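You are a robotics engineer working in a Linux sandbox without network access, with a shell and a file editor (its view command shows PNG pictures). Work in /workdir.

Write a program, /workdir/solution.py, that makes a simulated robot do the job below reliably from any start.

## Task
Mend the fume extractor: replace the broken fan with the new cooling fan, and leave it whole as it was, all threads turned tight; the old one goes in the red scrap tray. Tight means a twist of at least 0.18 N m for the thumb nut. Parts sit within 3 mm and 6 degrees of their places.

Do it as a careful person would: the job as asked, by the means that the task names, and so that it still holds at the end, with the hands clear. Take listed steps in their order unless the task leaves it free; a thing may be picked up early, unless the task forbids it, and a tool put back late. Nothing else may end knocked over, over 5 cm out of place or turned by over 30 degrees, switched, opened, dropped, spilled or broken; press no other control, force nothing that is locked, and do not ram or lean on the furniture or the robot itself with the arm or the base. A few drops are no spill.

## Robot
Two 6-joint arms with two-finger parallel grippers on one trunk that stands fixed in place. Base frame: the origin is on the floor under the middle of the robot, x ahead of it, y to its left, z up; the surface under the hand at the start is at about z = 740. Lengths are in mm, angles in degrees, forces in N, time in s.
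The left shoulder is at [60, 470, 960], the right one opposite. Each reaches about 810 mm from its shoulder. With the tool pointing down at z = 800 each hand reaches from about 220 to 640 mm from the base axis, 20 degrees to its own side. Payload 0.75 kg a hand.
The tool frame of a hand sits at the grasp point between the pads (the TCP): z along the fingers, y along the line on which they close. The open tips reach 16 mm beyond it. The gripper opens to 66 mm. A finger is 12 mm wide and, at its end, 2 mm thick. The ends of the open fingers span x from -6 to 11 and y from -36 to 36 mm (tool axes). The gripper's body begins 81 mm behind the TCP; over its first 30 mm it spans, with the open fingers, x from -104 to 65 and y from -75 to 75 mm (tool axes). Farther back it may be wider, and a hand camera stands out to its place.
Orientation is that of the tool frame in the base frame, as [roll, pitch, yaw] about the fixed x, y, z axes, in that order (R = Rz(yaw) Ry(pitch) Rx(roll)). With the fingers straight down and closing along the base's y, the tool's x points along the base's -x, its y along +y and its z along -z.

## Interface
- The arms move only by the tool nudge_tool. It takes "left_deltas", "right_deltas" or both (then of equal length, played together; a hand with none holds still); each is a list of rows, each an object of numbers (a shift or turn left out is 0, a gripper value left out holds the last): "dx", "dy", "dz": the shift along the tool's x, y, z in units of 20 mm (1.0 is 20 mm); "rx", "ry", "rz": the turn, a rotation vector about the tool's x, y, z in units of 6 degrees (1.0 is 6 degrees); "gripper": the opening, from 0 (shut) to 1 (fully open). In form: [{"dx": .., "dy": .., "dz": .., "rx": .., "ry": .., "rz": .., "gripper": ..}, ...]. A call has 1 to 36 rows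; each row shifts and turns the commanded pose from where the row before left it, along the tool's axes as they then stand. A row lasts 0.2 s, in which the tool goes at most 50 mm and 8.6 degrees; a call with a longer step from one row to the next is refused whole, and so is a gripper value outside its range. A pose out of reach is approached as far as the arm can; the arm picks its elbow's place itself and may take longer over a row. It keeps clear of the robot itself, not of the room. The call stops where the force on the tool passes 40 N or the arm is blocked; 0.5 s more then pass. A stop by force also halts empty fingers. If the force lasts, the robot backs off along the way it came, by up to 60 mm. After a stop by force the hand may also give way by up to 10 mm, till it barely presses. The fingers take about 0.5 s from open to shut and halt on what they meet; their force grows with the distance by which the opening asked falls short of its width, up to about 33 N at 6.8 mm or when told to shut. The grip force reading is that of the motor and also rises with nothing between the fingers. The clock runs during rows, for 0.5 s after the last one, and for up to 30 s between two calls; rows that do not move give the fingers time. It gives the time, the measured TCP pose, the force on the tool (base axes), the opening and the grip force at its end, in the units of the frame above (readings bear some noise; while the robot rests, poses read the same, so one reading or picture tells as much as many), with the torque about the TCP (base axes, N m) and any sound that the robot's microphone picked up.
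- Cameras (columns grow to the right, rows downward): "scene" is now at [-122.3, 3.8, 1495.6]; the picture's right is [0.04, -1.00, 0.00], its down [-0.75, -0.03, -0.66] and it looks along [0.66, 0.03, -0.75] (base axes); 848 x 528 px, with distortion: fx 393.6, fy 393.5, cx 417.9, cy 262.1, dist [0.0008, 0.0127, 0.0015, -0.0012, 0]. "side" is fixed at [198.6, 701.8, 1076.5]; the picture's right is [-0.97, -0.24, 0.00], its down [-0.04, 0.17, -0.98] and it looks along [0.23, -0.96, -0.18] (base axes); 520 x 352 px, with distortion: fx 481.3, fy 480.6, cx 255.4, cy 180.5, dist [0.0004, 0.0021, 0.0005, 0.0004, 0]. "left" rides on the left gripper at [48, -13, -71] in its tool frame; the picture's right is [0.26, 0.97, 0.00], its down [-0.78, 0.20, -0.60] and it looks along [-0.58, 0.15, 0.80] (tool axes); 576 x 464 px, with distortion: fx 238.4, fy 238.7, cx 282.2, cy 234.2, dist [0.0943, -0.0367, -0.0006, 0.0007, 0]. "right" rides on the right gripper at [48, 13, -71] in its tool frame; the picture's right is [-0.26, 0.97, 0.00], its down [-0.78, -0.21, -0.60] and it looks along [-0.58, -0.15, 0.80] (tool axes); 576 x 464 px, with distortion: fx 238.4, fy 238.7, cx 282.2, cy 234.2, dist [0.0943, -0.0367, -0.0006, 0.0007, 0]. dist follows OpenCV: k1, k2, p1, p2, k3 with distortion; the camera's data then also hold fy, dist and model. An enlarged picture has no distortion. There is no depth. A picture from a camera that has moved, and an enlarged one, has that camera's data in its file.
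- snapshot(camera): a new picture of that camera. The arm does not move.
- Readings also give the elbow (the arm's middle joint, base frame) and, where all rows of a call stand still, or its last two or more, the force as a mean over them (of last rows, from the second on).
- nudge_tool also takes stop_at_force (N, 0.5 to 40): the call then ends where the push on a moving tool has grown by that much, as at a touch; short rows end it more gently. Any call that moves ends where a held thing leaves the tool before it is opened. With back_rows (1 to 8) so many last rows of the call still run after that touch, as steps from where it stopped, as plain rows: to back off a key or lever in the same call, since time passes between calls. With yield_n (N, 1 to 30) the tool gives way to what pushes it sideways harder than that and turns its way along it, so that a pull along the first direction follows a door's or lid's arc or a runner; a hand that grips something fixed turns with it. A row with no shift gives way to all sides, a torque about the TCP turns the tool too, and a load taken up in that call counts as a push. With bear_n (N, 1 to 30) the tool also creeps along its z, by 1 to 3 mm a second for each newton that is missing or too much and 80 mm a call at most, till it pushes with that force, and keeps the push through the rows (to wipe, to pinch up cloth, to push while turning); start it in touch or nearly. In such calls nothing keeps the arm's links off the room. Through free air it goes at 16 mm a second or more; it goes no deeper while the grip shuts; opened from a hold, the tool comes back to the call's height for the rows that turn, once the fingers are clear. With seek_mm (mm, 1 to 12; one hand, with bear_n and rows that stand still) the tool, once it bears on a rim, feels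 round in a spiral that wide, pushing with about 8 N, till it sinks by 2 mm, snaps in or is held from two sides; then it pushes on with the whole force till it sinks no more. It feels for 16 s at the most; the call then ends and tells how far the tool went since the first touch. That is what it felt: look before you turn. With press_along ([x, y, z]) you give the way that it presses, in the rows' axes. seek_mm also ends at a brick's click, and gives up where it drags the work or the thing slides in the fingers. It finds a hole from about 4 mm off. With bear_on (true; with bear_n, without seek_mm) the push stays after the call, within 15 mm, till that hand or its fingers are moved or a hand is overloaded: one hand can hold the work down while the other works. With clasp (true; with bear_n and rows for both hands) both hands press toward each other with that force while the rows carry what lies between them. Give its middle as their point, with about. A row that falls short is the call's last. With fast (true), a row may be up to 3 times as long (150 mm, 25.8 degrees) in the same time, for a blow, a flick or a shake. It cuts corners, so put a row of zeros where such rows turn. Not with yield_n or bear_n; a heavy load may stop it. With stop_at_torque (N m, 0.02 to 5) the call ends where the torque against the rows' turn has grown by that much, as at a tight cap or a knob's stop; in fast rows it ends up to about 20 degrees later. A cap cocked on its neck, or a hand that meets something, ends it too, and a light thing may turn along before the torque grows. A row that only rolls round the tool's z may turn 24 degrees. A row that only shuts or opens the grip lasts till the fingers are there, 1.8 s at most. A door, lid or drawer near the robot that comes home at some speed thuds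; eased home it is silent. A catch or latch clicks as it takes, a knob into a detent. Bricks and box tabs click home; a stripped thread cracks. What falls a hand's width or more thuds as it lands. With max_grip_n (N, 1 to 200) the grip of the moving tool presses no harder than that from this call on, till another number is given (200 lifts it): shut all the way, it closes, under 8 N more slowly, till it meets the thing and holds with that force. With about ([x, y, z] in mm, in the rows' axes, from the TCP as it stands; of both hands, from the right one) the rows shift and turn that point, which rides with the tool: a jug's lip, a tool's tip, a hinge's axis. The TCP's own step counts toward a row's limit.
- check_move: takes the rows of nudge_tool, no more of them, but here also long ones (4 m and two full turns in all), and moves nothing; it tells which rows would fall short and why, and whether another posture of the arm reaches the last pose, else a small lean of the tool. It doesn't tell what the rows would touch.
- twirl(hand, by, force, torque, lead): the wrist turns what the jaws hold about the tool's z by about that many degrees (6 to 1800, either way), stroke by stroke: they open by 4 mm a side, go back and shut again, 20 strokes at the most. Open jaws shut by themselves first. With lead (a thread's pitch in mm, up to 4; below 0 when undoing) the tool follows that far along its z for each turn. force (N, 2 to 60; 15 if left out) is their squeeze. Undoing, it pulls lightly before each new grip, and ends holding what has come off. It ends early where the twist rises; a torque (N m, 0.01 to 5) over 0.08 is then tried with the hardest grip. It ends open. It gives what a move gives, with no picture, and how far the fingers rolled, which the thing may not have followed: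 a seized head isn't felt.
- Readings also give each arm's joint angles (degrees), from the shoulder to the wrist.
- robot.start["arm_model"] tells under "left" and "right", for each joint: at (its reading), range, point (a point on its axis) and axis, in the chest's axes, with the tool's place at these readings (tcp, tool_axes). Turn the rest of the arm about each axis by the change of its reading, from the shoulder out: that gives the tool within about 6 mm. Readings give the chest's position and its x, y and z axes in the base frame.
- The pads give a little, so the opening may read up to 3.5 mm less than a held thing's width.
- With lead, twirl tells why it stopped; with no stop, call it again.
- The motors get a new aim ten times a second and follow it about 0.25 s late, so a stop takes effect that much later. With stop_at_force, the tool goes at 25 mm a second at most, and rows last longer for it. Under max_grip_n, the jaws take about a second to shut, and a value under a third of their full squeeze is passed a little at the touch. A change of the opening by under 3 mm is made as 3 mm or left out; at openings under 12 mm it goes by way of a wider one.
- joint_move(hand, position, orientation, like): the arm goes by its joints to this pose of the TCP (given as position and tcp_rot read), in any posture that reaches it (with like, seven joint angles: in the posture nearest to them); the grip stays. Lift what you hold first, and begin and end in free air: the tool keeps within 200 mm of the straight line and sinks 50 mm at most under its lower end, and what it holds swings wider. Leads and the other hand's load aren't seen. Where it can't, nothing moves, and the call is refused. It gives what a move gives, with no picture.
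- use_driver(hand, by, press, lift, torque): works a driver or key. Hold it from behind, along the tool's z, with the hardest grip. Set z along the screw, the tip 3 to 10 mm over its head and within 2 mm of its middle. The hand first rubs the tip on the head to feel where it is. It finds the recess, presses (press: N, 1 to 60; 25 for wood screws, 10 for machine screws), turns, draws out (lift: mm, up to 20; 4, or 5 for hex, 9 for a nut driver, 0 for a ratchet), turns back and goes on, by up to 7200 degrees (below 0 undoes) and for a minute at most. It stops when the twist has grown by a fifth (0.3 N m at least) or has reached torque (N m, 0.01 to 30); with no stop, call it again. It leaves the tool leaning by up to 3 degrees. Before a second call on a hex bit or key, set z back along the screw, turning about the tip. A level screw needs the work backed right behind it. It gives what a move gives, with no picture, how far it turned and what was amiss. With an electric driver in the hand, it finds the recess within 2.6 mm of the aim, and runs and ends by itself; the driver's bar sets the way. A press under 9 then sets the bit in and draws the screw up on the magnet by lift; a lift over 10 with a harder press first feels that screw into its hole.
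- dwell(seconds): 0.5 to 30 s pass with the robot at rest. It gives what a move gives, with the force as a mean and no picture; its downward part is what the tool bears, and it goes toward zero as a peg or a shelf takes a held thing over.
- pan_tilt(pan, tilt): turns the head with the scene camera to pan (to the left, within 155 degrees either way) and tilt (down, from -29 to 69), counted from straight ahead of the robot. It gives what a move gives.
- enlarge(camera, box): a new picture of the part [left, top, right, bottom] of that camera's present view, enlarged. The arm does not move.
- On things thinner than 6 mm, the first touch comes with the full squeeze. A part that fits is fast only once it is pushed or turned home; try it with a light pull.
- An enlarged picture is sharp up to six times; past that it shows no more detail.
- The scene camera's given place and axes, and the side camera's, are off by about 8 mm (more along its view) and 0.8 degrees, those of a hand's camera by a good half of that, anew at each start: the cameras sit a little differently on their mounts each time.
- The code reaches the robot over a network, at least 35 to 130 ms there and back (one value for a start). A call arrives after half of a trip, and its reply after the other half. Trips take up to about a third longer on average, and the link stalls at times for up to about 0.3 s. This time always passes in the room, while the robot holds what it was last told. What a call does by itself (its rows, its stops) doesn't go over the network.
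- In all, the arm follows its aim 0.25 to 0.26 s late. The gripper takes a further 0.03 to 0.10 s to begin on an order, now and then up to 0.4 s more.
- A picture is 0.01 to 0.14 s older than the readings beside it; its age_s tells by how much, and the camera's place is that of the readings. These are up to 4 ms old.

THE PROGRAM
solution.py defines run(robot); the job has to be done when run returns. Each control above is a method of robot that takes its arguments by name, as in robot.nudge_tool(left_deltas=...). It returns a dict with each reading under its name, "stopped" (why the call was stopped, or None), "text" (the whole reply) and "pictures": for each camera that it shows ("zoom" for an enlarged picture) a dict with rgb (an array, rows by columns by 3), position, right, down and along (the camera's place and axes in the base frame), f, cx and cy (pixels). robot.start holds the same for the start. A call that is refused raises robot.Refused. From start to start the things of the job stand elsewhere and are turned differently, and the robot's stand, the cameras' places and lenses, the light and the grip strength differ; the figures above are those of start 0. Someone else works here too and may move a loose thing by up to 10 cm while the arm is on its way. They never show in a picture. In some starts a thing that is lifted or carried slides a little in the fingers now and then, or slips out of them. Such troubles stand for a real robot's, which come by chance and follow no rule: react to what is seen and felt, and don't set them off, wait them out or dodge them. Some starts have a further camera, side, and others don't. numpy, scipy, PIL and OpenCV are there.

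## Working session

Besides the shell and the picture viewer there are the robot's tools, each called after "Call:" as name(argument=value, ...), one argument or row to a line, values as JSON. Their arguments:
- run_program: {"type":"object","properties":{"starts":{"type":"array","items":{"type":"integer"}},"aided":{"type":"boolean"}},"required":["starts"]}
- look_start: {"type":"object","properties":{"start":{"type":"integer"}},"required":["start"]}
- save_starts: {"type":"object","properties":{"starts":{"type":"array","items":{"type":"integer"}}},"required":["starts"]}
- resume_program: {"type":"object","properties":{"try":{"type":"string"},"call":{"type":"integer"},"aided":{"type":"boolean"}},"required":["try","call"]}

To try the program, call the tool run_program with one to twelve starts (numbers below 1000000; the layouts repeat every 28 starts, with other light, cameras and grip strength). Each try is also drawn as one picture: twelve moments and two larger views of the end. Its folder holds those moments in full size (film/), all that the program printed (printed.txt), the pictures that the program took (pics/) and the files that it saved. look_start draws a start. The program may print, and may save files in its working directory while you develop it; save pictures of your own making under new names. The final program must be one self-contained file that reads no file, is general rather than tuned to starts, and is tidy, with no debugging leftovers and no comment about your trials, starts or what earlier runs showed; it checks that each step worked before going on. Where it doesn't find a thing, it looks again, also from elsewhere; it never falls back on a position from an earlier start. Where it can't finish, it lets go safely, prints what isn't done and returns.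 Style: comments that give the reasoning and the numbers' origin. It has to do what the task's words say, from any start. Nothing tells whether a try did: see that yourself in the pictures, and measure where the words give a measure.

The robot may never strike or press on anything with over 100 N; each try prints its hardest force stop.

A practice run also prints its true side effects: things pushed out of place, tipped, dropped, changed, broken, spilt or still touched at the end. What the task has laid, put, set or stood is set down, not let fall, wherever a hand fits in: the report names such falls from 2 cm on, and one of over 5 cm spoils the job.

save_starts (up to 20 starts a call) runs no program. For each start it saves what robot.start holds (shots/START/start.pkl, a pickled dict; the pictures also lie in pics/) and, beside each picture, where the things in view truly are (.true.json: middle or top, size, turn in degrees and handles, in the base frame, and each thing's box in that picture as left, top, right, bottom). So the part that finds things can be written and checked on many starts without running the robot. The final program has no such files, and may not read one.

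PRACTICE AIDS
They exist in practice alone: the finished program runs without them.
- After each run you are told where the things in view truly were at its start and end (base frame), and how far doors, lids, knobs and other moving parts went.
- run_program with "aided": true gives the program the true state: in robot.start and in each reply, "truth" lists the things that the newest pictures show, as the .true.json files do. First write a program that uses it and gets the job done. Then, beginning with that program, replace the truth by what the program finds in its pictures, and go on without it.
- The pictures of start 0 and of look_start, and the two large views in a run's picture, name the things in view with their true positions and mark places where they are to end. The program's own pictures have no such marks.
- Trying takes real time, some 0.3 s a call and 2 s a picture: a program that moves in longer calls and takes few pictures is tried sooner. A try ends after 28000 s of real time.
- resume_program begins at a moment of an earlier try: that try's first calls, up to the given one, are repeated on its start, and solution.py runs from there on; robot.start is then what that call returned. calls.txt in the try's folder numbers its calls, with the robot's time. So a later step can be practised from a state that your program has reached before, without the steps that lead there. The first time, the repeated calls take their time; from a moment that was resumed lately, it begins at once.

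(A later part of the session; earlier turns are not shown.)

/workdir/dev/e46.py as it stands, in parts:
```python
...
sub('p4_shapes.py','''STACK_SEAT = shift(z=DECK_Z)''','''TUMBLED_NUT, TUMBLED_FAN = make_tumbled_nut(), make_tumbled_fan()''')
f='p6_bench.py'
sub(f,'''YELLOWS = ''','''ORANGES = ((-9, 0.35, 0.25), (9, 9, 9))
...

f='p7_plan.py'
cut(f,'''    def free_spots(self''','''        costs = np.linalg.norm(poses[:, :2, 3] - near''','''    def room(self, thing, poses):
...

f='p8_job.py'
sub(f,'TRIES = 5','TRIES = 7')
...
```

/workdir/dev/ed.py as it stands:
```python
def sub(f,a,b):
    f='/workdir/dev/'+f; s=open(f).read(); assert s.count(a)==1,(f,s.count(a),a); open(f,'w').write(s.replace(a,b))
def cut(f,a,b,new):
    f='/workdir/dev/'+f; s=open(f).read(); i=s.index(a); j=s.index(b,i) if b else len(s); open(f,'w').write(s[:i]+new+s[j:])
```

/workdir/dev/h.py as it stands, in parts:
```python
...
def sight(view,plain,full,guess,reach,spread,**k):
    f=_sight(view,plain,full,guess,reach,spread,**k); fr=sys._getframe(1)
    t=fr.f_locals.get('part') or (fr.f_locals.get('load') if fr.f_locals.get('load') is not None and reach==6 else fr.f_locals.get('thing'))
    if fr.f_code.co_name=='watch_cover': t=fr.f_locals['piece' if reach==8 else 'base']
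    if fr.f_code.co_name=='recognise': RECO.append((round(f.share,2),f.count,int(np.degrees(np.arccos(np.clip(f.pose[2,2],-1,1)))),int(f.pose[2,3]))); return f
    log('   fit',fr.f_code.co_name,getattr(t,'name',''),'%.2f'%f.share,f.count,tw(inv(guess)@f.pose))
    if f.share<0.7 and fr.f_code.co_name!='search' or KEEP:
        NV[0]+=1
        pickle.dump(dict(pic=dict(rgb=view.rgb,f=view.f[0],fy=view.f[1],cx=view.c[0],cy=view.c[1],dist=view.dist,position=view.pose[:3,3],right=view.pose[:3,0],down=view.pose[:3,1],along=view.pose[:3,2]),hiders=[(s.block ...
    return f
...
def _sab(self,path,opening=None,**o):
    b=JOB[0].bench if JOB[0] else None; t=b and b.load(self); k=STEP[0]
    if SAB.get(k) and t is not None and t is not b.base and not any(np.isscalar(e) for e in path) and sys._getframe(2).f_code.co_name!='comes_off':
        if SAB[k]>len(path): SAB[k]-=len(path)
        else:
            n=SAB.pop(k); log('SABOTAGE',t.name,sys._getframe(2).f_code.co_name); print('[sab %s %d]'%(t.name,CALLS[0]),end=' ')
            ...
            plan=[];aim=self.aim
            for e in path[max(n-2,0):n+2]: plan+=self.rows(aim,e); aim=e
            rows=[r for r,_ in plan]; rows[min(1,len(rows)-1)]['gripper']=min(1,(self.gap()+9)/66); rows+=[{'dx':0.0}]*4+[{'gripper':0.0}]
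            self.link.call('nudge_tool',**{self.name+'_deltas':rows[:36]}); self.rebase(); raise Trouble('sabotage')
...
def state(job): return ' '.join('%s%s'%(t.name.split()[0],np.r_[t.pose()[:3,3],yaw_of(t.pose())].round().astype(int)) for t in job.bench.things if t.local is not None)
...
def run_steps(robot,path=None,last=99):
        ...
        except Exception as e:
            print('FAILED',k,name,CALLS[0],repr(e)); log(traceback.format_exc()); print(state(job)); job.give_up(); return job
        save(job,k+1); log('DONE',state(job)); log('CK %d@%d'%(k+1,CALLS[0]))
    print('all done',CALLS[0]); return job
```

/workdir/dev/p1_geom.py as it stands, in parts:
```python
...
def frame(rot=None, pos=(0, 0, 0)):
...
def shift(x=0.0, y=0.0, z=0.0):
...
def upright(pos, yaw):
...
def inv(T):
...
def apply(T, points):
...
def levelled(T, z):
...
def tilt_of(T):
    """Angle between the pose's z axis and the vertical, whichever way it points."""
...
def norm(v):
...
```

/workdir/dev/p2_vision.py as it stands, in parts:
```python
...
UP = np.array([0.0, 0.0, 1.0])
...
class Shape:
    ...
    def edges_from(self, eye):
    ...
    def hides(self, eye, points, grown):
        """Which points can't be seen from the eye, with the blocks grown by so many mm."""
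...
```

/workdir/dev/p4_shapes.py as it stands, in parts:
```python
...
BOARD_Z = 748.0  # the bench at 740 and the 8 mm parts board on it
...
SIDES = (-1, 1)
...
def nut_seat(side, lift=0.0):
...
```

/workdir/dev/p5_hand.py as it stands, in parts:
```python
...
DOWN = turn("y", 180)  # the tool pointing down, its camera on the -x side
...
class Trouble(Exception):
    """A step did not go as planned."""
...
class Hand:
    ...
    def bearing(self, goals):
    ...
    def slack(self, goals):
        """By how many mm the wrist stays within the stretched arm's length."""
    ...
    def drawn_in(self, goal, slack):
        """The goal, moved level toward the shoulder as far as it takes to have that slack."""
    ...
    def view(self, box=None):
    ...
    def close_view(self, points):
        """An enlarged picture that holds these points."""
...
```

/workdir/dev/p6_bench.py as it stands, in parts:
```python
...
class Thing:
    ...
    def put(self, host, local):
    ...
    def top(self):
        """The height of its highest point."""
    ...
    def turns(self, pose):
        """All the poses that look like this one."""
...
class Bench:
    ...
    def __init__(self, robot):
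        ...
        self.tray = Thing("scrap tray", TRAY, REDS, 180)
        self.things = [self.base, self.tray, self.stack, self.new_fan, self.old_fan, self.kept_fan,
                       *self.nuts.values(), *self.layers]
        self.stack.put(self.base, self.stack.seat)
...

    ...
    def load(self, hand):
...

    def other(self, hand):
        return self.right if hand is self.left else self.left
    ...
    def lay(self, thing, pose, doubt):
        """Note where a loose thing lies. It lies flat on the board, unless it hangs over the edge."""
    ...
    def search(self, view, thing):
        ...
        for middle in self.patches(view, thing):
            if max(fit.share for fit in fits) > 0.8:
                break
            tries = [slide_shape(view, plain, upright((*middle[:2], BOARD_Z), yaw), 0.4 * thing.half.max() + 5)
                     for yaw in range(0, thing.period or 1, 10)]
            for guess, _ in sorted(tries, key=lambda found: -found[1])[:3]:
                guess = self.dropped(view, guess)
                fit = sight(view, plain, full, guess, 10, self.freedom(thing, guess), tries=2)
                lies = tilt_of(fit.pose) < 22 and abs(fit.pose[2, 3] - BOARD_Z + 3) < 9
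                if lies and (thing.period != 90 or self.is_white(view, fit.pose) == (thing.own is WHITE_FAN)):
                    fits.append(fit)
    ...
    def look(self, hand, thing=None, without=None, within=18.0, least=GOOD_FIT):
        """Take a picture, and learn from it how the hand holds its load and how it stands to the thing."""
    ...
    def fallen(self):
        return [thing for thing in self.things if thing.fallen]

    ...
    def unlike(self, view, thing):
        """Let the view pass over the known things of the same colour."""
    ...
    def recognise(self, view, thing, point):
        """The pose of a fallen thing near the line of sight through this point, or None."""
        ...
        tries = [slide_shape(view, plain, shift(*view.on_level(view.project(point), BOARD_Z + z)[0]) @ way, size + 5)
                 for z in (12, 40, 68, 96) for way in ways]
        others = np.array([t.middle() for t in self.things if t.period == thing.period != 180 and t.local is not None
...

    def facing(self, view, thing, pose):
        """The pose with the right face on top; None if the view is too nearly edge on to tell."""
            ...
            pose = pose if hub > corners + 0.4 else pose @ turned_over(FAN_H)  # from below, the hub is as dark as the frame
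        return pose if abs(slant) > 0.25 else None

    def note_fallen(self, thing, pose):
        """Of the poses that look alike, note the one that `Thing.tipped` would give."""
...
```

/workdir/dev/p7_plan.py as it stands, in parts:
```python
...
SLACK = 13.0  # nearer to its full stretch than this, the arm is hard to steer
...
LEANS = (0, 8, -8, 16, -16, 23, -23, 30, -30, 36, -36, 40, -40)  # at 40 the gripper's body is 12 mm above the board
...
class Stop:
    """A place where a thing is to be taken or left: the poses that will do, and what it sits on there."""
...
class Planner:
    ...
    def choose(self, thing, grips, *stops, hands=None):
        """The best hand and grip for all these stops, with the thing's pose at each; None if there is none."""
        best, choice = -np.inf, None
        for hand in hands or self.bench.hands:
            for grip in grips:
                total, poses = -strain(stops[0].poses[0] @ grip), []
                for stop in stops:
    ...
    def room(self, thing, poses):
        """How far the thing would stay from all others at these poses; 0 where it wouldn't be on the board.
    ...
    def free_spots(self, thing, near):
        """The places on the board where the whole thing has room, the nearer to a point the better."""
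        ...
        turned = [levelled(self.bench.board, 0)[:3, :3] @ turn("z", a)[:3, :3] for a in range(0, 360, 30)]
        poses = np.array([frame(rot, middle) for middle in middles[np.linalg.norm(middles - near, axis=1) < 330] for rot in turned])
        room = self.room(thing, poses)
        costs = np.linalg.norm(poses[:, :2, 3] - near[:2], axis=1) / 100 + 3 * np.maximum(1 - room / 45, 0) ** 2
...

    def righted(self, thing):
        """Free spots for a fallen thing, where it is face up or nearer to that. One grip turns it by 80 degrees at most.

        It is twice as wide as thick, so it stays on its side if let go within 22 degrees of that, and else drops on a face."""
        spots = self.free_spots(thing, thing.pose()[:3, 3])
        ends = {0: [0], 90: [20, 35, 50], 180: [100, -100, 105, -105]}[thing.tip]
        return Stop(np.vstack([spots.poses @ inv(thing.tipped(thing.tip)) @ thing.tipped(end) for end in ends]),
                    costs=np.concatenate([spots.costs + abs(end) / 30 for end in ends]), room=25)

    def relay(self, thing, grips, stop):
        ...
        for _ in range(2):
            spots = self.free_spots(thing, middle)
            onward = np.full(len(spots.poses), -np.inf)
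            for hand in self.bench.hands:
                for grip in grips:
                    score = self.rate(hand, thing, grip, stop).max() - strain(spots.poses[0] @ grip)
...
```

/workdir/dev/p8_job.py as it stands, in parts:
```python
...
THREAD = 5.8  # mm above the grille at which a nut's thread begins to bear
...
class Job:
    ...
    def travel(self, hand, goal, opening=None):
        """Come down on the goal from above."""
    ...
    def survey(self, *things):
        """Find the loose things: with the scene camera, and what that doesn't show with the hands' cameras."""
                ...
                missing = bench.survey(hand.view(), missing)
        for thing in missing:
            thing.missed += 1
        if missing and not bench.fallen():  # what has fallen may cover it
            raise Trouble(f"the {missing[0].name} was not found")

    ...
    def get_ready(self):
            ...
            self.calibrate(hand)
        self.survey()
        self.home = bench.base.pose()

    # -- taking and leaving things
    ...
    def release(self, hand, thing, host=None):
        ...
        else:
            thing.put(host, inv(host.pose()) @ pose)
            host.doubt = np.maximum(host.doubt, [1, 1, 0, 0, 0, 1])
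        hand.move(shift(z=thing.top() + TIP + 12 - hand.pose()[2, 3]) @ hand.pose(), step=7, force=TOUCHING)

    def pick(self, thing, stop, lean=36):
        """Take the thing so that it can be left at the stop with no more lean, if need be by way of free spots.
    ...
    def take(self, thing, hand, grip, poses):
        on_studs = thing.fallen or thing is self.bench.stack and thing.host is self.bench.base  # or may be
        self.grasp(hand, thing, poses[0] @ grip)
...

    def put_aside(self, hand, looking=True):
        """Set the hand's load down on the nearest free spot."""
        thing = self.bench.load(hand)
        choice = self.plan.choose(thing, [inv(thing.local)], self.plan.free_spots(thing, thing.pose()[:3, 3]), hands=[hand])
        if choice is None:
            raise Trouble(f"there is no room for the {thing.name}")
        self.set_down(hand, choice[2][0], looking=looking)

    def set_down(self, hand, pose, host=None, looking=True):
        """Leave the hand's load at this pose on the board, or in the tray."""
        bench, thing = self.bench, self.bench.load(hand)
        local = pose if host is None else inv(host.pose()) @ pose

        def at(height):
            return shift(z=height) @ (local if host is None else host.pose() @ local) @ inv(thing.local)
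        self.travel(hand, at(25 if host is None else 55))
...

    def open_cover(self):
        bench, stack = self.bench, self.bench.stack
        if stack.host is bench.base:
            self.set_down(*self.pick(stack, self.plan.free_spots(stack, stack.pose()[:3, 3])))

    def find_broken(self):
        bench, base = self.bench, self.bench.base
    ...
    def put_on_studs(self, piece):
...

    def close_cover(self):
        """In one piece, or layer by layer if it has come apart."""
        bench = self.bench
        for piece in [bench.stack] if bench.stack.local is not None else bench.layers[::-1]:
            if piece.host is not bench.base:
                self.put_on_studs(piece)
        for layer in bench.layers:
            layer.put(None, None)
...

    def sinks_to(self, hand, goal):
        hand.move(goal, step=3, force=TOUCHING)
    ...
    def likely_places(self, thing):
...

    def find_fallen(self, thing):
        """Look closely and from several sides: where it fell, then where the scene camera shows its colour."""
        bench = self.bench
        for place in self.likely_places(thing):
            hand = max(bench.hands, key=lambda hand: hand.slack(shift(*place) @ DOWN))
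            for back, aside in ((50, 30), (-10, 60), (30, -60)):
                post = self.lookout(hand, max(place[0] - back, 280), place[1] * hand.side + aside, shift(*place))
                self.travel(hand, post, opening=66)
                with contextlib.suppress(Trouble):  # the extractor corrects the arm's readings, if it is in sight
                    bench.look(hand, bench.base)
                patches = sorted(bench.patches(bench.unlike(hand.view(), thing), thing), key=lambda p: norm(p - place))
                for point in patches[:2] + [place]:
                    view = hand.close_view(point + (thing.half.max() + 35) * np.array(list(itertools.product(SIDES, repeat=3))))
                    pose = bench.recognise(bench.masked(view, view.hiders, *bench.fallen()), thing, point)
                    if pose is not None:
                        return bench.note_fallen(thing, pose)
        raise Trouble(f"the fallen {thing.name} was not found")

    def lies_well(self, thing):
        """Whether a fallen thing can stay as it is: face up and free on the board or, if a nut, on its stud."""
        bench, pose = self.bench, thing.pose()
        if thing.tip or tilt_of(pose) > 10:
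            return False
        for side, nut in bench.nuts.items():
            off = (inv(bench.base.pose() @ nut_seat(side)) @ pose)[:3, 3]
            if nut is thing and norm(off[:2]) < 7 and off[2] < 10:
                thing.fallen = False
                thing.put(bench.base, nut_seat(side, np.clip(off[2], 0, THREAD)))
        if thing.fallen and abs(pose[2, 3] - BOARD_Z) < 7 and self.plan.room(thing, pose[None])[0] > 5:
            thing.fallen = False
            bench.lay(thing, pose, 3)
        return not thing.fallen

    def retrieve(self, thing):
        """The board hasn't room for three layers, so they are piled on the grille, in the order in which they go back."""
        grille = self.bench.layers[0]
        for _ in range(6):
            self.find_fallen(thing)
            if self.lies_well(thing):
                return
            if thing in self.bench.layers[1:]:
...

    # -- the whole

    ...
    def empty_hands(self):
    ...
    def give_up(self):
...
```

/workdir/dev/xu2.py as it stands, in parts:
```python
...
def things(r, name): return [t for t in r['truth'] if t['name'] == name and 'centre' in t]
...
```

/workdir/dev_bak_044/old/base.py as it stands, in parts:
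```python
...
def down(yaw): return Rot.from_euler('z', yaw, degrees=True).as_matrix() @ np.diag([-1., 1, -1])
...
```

View /workdir/pics/a.png

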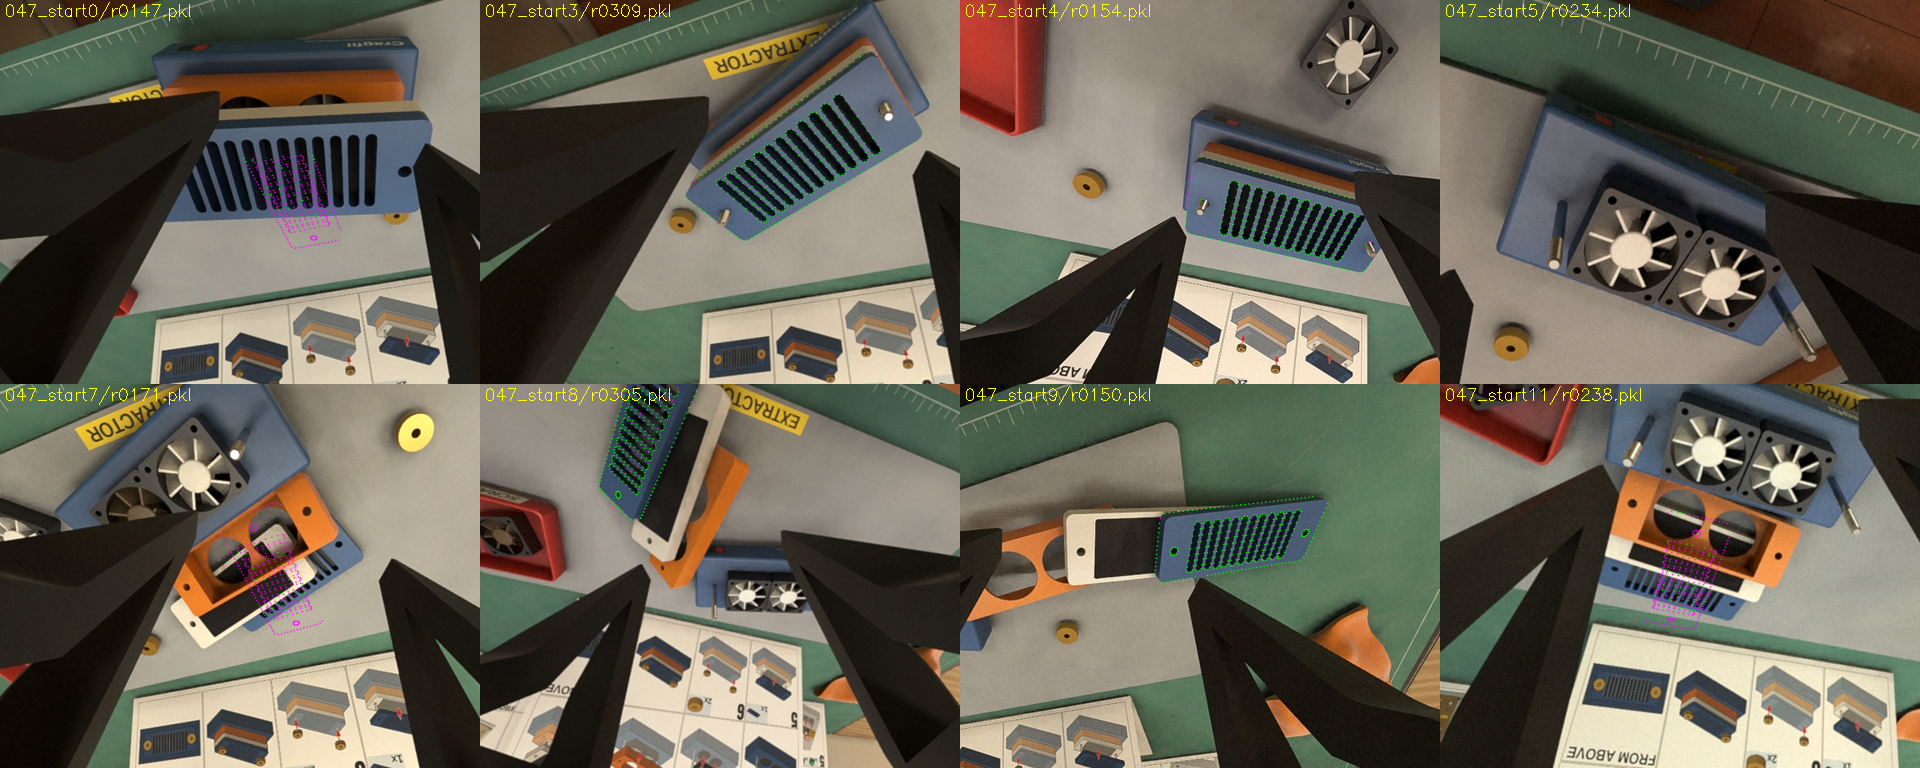

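```bash
cd /workdir/runs; for n in 0 3 4 9; do echo == $n; grep -E 'SABO|RECO|retrieve|Trouble:|choose|T .*(filter|shroud|grille)' 047_start$n/log.txt | sed -n '/SABOTAGE cover/,$p' | sed 's/array//g; s/<run_path>.//' | cut -c1-150 | head -19; done
```

```text
== 0
[135 287] SABOTAGE cover travel
Trouble: sabotage
[142 301] retrieve grille
[147 307]    T fan[340,94,798]/-103/0 shroud[334,69,800]/-103/0 filter[334,72,853]/-102/0 grille[334,72,865]/-102/0 broken[328,44,798]/-103/0
[147 307]    RECO grille [428.7  31.3 755. ] False [(0.98, 42, 71, 822), (0.73, 62, 45, 859), (0.6, 55, 42, 807)]
[148 307]    RECO grille [455.  142.7 755. ] False [(0.89, 16, 77, 800), (0.74, 35, 42, 818), (0.2, 60, 49, 836)]
[149 307]    RECO grille [344.9  75.3 738. ] False [(0.31, 78, 22, 747), (0.18, 68, 7, 800), (0.14, 48, 21, 791)]
[153 330]    RECO grille [310.3 -90.4 755. ] False [(0.73, 33, 28, 891), (0.5, 6, 25, 903), (0.44, 84, 24, 779)]
[154 330]    RECO grille [ 284.  -201.9  755. ] False [(0.79, 52, 34, 794), (0.72, 48, 34, 824), (0.58, 39, 34, 764)]
[155 330]    RECO grille [344.9  75.3 738. ] False [(0.55, 36, 3, 764), (0.32, 85, 56, 808), (0.29, 38, 20, 777)]
[159 358]    RECO grille [384.4 212.2 755. ] False [(0.95, 36, 49, 749), (0.32, 78, 24, 791), (0.3, 77, 2, 776)]
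[160 358]    RECO grille [344.9  75.3 738. ] False [(0.45, 71, 38, 726), (0.27, 78, 58, 814), (0.19, 31, 33, 753)]
[166 381]    RECO grille [390.2 104.  755. ] [335.   69.5 864.2  77.2   0.7] [(1.0, 306, 0, 859), (0.31, 43, 1, 745), (0.25, 36, 26, 746)]
[166 381]    choose grille ('left', 'lean 0', [([335.1,  69.4, 859.2,  77.2]), ([482.3, 208.2, 748. , 178.8])])
[176 403]    T filter[336,72,853]/-102/0 grille[334,73,932]/-102/0
[186 418]    T grille[483,209,753]/0/0
[186 418]    RECO grille [480.  194.2 755. ] [486.2 208.8 751.4  -0.8   1.3] [(1.0, 339, 1, 746), (0.99, 338, 1, 746), (0.99, 338, 1, 746)]
[186 418] retrieve filter
[190 427]    RECO filter [396.7  31.9 757.1] [ 337.7   67.9  854.5 -103.1    0.9] [(1.0, 153, 0, 847), (1.0, 152, 0, 847), (0.67, 115, 45, 821)]
== 3
[294 558] SABOTAGE cover trim
Trouble: sabotage
[305 584] retrieve grille
[309 589]    T shroud[345,12,800]/-69/0 filter[345,10,818]/-70/0 grille[345,11,830]/-70/0
[309 589]    RECO grille [426.3 -37.4 755. ] [361.7  10.8 830.9 110.2   0.2] [(1.0, 348, 0, 825), (0.42, 105, 5, 796), (0.38, 62, 0, 764)]
[309 589]    choose grille ('left', 'lean 0', [([361.7,  10.8, 825.9, 110.2]), ([467.4, 107.7, 748. , 118.8])])
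[318 610]    T filter[345,11,818]/-70/0 grille[345,11,897]/-70/0
[328 623]    T grille[450,107,753]/-61/0
[328 623]    RECO grille [449.   90.1 755. ] [468.1 107.  754.9 118.9   0.6] [(1.0, 368, 0, 749), (1.0, 365, 0, 749), (1.0, 365, 0, 749)]
[328 623] retrieve filter
[332 632]    RECO filter [406.5 -25.  757.1] [381.7  15.1 783.6 -66.6  32.7] [(0.81, 68, 32, 778), (0.47, 14, 25, 750), (0.32, 23, 37, 768)]
[332 632]    choose filter None
[332 632]    choose filter None
[332 632]    choose filter None
    self.retrieve(thing)
  File "solution.py", line 2050, in retrieve
Trouble: no hand can bring the filter to its place
[345 676] retrieve filter
[349 680]    RECO filter [370.5 -24.2 757.1] [361.3  10.5 819.8 -69.6   0.2] [(1.0, 159, 0, 813), (0.72, 69, 49, 777), (0.24, 20, 36, 733)]
== 4
[142 310] SABOTAGE cover lift
Trouble: sabotage
[150 331] retrieve grille
[154 335]    T grille[395,-24,830]/-89/0
[154 335]    RECO grille [ 425.9 -106.5  755. ] [387.1 -35.6 830.1  89.9   0.5] [(0.97, 338, 0, 825), (0.83, 305, 0, 824), (0.34, 114, 6, 788)]
[154 335]    choose grille ('left', 'lean 16', [([387.1, -35.6, 825.1,  89.9]), ([457.9, 160.3, 748. , 121.3])])
[164 362]    T grille[396,-24,899]/-89/0
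[172 376]    T grille[465,173,753]/-58/0
[174 376]    RECO grille [452.2 150.1 755. ] [465.5 161.6 755.5 -59.6   0.8] [(1.0, 376, 0, 750), (1.0, 375, 0, 750), (1.0, 375, 0, 750)]
[174 376] retrieve filter
[179 390]    RECO filter [396.  -23.2 757.1] [422.4 -37.8 773.7 -89.1  54.2] [(0.88, 69, 54, 769), (0.16, 22, 39, 776), (0.11, 14, 45, 748)]
[179 390]    choose filter None
[179 390]    choose filter None
[179 390]    choose filter None
    self.retrieve(thing)
  File "solution.py", line 2050, in retrieve
Trouble: no hand can bring the filter to its place
[183 412] retrieve filter
[187 417]    RECO filter [380.1 -27.5 757.1] [387.3 -35.4 818.1 -90.    0.4] [(0.99, 169, 0, 811), (0.99, 168, 0, 811), (0.99, 168, 0, 811)]
== 9
[137 291] SABOTAGE cover travel
Trouble: sabotage
[145 309] retrieve grille
[148 315]    T fan[331,-2,798]/-109/0 shroud[313,145,780]/-96/16 filter[328,244,770]/-110/17 grille[348,319,764]/-105/14 broken[314,-50,798]/-109/0
[150 315]    RECO grille [390.9 270.  755. ] [364.1 321.3 763.3  75.4  14.2] [(0.99, 386, 14, 758), (0.99, 386, 14, 758), (0.41, 161, 25, 756)]
[150 315]    choose grille ('left', 'lean -16', [([363.8, 320.1, 758.4,  75.4]), ([472.7, 231.5, 748. , 179.7])])
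[159 339]    T grille[350,318,832]/-104/14
[169 354]    T grille[458,228,753]/0/0
[169 354]    RECO grille [466.7 233.6 755. ] [473.  229.2 753.1  -0.5   0.1] [(0.99, 337, 0, 748), (0.99, 337, 0, 748), (0.99, 337, 0, 748)]
[169 354] retrieve filter
[173 364]    RECO filter [358.6 206.2 757.1] [ 344.   245.5  771.  -110.    17.5] [(1.0, 210, 17, 764), (1.0, 210, 17, 764), (1.0, 210, 17, 764)]
[173 364]    choose filter ('left', 'lean -16', [([343.8, 243.6, 764.8,  70. ]), ([473. , 229.3, 758. , 179.5])])
[182 390]    T filter[327,243,838]/-110/18
    self.retrieve(thing)
  File "solution.py", line 2050, in retrieve
Trouble: the grille is not where it was
    choice = self.plan.choose(thing, [inv(thing.local)], self.plan.free_spots(thing, thing.pose()[:3, 3]), hands=[hand])
  File "solution.py", line 1390, in choose
    choice = self.plan.choose(thing, [inv(thing.local)], self.plan.free_spots(thing, thing.pose()[:3, 3]), hands=[hand])
```

```bash
cd /workdir/dev; cat > e47.py <<'E'
from ed import *
f='p6_bench.py'
sub(f,'''        self.things = [self.base, self.tray, self.stack, self.new_fan, self.old_fan, self.kept_fan,
                       *self.nuts.values(), *self.layers]''','''        self.things = [self.base, self.tray, self.stack, self.new_fan, self.old_fan, self.kept_fan,
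                       *self.nuts.values(), *self.layers]''')
sub(f,'''    def other(self, hand):''','''    def cover(self):
        """Its pieces from the top down. With all layers back on the studs it is one piece again."""
        if all(layer.host is self.base for layer in self.layers):
            for layer in self.layers:
                layer.put(None, None)
            self.stack.put(self.base, self.stack.seat)
        return self.layers if self.stack.local is None else [self.stack]

    def is_another(self, thing, pose):
        """Whether a nut or fan seen here would be one of its like whose place is known."""
        middle = apply(pose, thing.height / 2 * UP)
        return any(norm(t.middle() - middle) < 0.9 * thing.height for t in self.things
                   if t is not thing and t.period == thing.period != 180 and t.local is not None)

    def other(self, hand):''')
sub(f,'''            if max(fit.share for fit in fits) > 0.8:
                break
''','''            if max(fit.share for fit in fits) > 0.8:
                break
            if thing.local is not None and norm(middle - thing.middle()) > 120 + thing.half.max():  # it may be moved by 100 mm
                continue
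''')
sub(f,'''abs(fit.pose[2, 3] - BOARD_Z + 3) < 9
''','''abs(fit.pose[2, 3] - BOARD_Z + 3) < 9 and not self.is_another(thing, fit.pose)
''')
sub(f,'''        return [thing for thing in self.things if thing.fallen]''','''        """The layers come first, since they may cover other things."""
        return sorted((thing for thing in self.things if thing.fallen), key=lambda thing: thing not in self.layers)''')
cut(f,'''                 for z in (12, 40, 68, 96) for way in ways]''','''    def facing(''','''                 for z in (12, 40, 68, 96, 120) for way in ways]
        best, pose = 0.65, None
        for guess, _ in sorted(tries, key=lambda found: -found[1])[:24]:
            fit = sight(view, plain, full, guess, 10, [15, 15, 15, 15, 15, 15 if thing.period else 0], tries=2)
            # With so much freedom a few edges always fit, so those out of sight count as missing here.
            eye = apply(inv(fit.pose), view.pose[:3, 3])
            share = fit.count / max(np.sum(~full.hides(eye, full.edges_from(eye)[:, :3], -0.35)), 50)
            height = apply(fit.pose, thing.height / 2 * UP)[2] - BOARD_Z
            if share > best and -12 < height < 150 and not self.is_another(thing, fit.pose):
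                best, pose = share, fit.pose
        return None if pose is None else self.facing(view, thing, pose)

''')
sub(f,'abs(slant) > 0.25','abs(slant) > 0.18')

f='p7_plan.py'
sub(f,'''        best, choice = -np.inf, None
        for hand in hands or self.bench.hands:''','''        best, choice = -np.inf, None
        if any(len(stop.poses) == 0 for stop in stops):
            return None
        for hand in hands or self.bench.hands:''')
sub(f,'''        poses = np.array([frame(rot, middle) for middle in middles[np.linalg.norm(middles - near, axis=1) < 330] for rot in turned])
''','''        poses = np.array([frame(rot, middle) for middle in middles for rot in turned])
''')
sub(f,'''    def righted(self, thing):
        """Free spots for a fallen thing, where it is face up or nearer to that. One grip turns it by 80 degrees at most.

        It is twice as wide as thick, so it stays on its side if let go within 22 degrees of that, and else drops on a face."""
        spots = self.free_spots(thing, thing.pose()[:3, 3])
''','''    def aside(self, thing):
        """Where a thing may be left for now, face up or nearer to that. One grip turns it by 80 degrees at most.

        It is twice as wide as thick, so it stays on its side if let go within 22 degrees of that, and else drops on a face.
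        The board hasn't room for three layers, so they are piled on the grille, in the order in which they go back."""
        grille, *lower = self.bench.layers
        if thing in lower:
            return Stop(thing.turns(levelled(grille.pose(), grille.top())), grille)
        spots = self.free_spots(thing, thing.pose()[:3, 3])
''')
sub(f,'costs=np.concatenate([spots.costs + abs(end) / 30 for end in ends]), room=25)','costs=np.concatenate([spots.costs + abs(end) / 30 for end in ends]), room=spots.room)')
sub(f,'''            spots = self.free_spots(thing, middle)
''','''            spots = self.free_spots(thing, middle)
            if len(spots.poses) == 0:
                break
''')

f='p8_job.py'
sub(f,'''        for thing in missing:
            thing.missed += 1
        if missing and not bench.fallen():  # what has fallen may cover it
            raise Trouble(f"the {missing[0].name} was not found")''','''        for thing in missing:  # nothing is touched without another look, which then tells more
            thing.missed += 1
            if thing.local is None:
                raise Trouble(f"the {thing.name} was not found")''')
cut(f,'''    def put_aside(self, hand, looking=True):''','''    def set_down(''','''    def put_aside(self, hand, looking=True):
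        """Set the hand's load down on the nearest free spot."""
        thing = self.bench.load(hand)
        stop = self.plan.aside(thing)
        choice = self.plan.choose(thing, [inv(thing.local)], stop, hands=[hand])
        if choice is None:
            raise Trouble(f"there is no room for the {thing.name}")
        self.set_down(hand, choice[2][0], stop.host, looking)

    def move_aside(self, thing, lean=36):
        stop = self.plan.aside(thing)
        # A layer hides the pile from the camera, and a thing that is being turned over tumbles once it is let go.
        self.set_down(*self.pick(thing, stop, lean), stop.host, looking=stop.host is None and not thing.fallen)

''')
sub(f,'''            thing.put(host, inv(host.pose()) @ pose)
''','''            thing.put(host, inv(host.pose()) @ pose)
            thing.fallen = False
''')
sub(f,'on_studs = thing.fallen or thing is self.bench.stack and thing.host is self.bench.base  # or may be','on_studs = thing.fallen or thing.period == 180 and thing.host is self.bench.base  # or may be')
cut(f,'''    def open_cover(self):''','''    def find_broken''','''    def open_cover(self):
        for piece in self.bench.cover():
            if piece.host is self.bench.base:
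                self.move_aside(piece)

''')
cut(f,'''    def close_cover(self):''','''    def sinks_to''','''    def close_cover(self):
        for piece in self.bench.cover()[::-1]:
            if piece.host is not self.bench.base:
                self.put_on_studs(piece)
        self.bench.cover()

''')
cut(f,'''    def find_fallen(self, thing):''','''    # -- the whole''','''    def find_fallen(self, thing):
        """Look closely and from several sides: where it fell, then where the scene camera shows its colour."""
        for place in self.likely_places(thing):
            hand = max(self.bench.hands, key=lambda hand: hand.slack(shift(*place) @ DOWN))
            for yaw in (0, -65, 65):
                post = upright((max(place[0], 320), place[1], 960), hand.bearing(shift(*place)) + yaw * hand.side) @ shift(-40) @ DOWN
                try:
                    self.travel(hand, hand.drawn_in(post, SLACK), opening=66)
                except Trouble as trouble:
                    print(f"Looking from elsewhere, since {trouble}.")
                    continue
                if self.bench.spot(hand, thing, place):
                    return
        raise Trouble(f"the fallen {thing.name} was not found")

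    def settle(self, thing):
        """A fallen thing can stay as it is if it lies face up: free on the board, or at its place on the studs."""
        bench, base, pose = self.bench, self.bench.base, thing.pose()
        if thing.tip or tilt_of(pose) > 10:
            return
        off = (inv(base.pose()) @ pose)[:3, 3]
        for side, nut in bench.nuts.items():
            lift = off - nut_seat(side)[:3, 3]
            if nut is thing and norm(lift[:2]) < 7 and lift[2] < 10:
                nut.put(base, nut_seat(side, np.clip(lift[2], 0, THREAD)))
                nut.fallen = False
        if thing in bench.layers and norm(off - thing.seat[:3, 3]) < 4:
            for layer in bench.layers[bench.layers.index(thing):]:  # nothing else could hold it at that height
                layer.put(base, layer.seat)
                layer.fallen = False
        elif abs(pose[2, 3] - BOARD_Z) < 7 and self.plan.room(thing, pose[None])[0] > 5:
            thing.fallen = False
            bench.lay(thing, pose, 3)

    def retrieve(self, thing):
        for _ in range(6):
            if thing.fallen:
                self.find_fallen(thing)
                self.settle(thing)
            if not thing.fallen:
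                return
            self.move_aside(thing, max(LEANS))
        raise Trouble(f"the {thing.name} does not come to lie face up")

''')
sub(f,'''        self.survey()
        self.empty_hands()
        for thing in bench.fallen():''','''        if not bench.fallen():  # or it might cover what is looked for
            self.survey()
        self.empty_hands()
        for thing in bench.fallen():''')
sub('p6_bench.py','''    def note_fallen(self, thing, pose):''','''    def spot(self, hand, thing, place):
        """Look for a fallen thing with the hand's camera, first near this place; tells whether it was found."""
        with contextlib.suppress(Trouble):  # the extractor corrects the arm's readings, if it is in sight
            self.look(hand, self.base)
        patches = sorted(self.patches(self.unlike(hand.view(), thing), thing), key=lambda patch: norm(patch - place))
        for point in patches[:2] + [place]:
            corners = point + (thing.half.max() + 35) * np.array(list(itertools.product(SIDES, repeat=3)))
            pose = self.recognise(hand.close_view(corners), thing, point)
            if pose is not None:
                self.note_fallen(thing, pose)
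                return True
        return False

    def note_fallen(self, thing, pose):''')
f='h.py'
sub(f,"print(state(job)); job.give_up(); return job","print(state(job))\n            try: job.give_up()\n            except Exception as e: print('give_up crashed',repr(e))\n            return job")
sub(f,"RECO.append((round(f.share,2),f.count,","RECO.append((f.count,round(f.share,2),")
sub(f,"rows+=[{'dx':0.0}]*4+","rows+=[{'dx':0.0}]*4+")
E
python3 e47.py; grep -n "righted" p*.py; grep -E 'SABO|RECO|retrieve|Trouble:|T .*fan' ../runs/047_start5/log.txt | sed -n '/SABOTAGE new/,$p' | cut -c1-170 | head -8;  grep -E -A32 'SABOTAGE thumb' ../runs/047_start10/log.txt | grep -v '^ \|^Trace\|^$\|err ' | head -20 | cut -c1-150; sed -n '/^\[82 /,/^\[91 /p' ../runs/047_start10/log.txt | grep -v '^ \|^Trace\|^$\|err ' | cut -c1-150 | head -24
```

```text
[224 435] SABOTAGE new fan fit_fan
<run_path>.Trouble: sabotage
[230 444] retrieve new fan
[232 448]    T fan[336,-52,804]/-8/0
[234 448]    RECO new fan [314.5 -40.1 762. ] False [(0.67, 24, 46, 765), (0.44, 8, 25, 764), (0.19, 6, 17, 766)]
[235 448]    RECO new fan [354.5 -44.1 762. ] False [(0.54, 26, 50, 766), (0.0, 0, 85, 746), (0.0, 0, 55, 745)]
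[236 448]    RECO new fan [329.4 -47.9 733.9] False [(0.77, 10, 60, 772), (0.64, 14, 58, 753), (0.45, 21, 43, 761)]
[240 461]    RECO new fan [322.5 -28.1 762. ] False [(0.17, 8, 92, 762), (0.0, 0, 89, 750), (0.0, 0, 86, 756)]
[74 158] SABOTAGE thumb nut travel
[75 163]   r 8 [32, 0] [398.  -95.5 897.9] F [ 2.3  3.9 -2. ] Tz -0.05 gap 0.0  
[76 164] Traceback (most recent call last):
<run_path>.Trouble: sabotage
[76 164] stand_back
[77 165]   r 2 [38] [397.5 -95.7 898.3] F [-2.8 -2.3 -1.8] Tz 0.01 gap 38.0  
--
[170 370] SABOTAGE thumb nut travel
[171 373]   l 10  [379.8  75.1 898.3] F [-4.2  5.2  1.2] Tz 0.03 gap 24.2  
[172 377]   l 9 [33, 0] [398.   86.1 897.4] F [ 1.3 -1.4  1.5] Tz -0.04 gap 0.0  ['heard: thud']
[173 378] Traceback (most recent call last):
<run_path>.Trouble: sabotage
[173 378] stand_back
```

```bash
cd /workdir/dev; ls; wc -l p[0-9]_*.py h.py; cat build.sh; cat x3.txt
```

```text
build.sh
calib.py
cl.sh
e41.py
e42.py
e43.py
e44.py
e45.py
e46.py
e47.py
ed.py
h.py
lg.sh
lib.py
mont.py
nl.sh
off.py
old
p1_geom.py
p2_vision.py
p3_kin.py
p4_shapes.py
p5_hand.py
p6_bench.py
p7_plan.py
p8_job.py
pic.py
roll.pkl
sm.sh
sv.py
t10.py
t11.py
t12.py
t13.py
t14.py
t15.py
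t20.py
t21.py
t22.py
t23.py
t24.py
t25.py
t26.py
t27.py
t9.py
truth0.py
x.py
x1.txt
x2.txt
x3.txt
xu2.py
    86 p1_geom.py
   326 p2_vision.py
    45 p3_kin.py
   205 p4_shapes.py
   297 p5_hand.py
   372 p6_bench.py
   205 p7_plan.py
   647 p8_job.py
   110 h.py
  2293 total
#!/bin/bash
# usage: build.sh 'python code for run' -> solution.py = program parts + harness + that code
cd /workdir
(cat dev/p[0-9]_*.py dev/h.py; echo; echo "$1") > solution.py
python3 -c "import ast;ast.parse(open('/workdir/solution.py').read())"
def run(robot):
    g=np.random.default_rng(int(abs(robot.start['left_position'][0])*10+abs(robot.start['right_position'][1])*1000+np.asarray(robot.start['pictures']['scene']['rgb']).sum()%1000))
    for k,n in ((2,35),(3,35),(4,45),(6,35),(7,55),(8,60),(9,45),(10,45)):
        if g.random()<(0.3 if k in (4,8) else 0.5): SAB[k]=int(g.integers(2,n))
    print(SAB); run_steps(robot)
```

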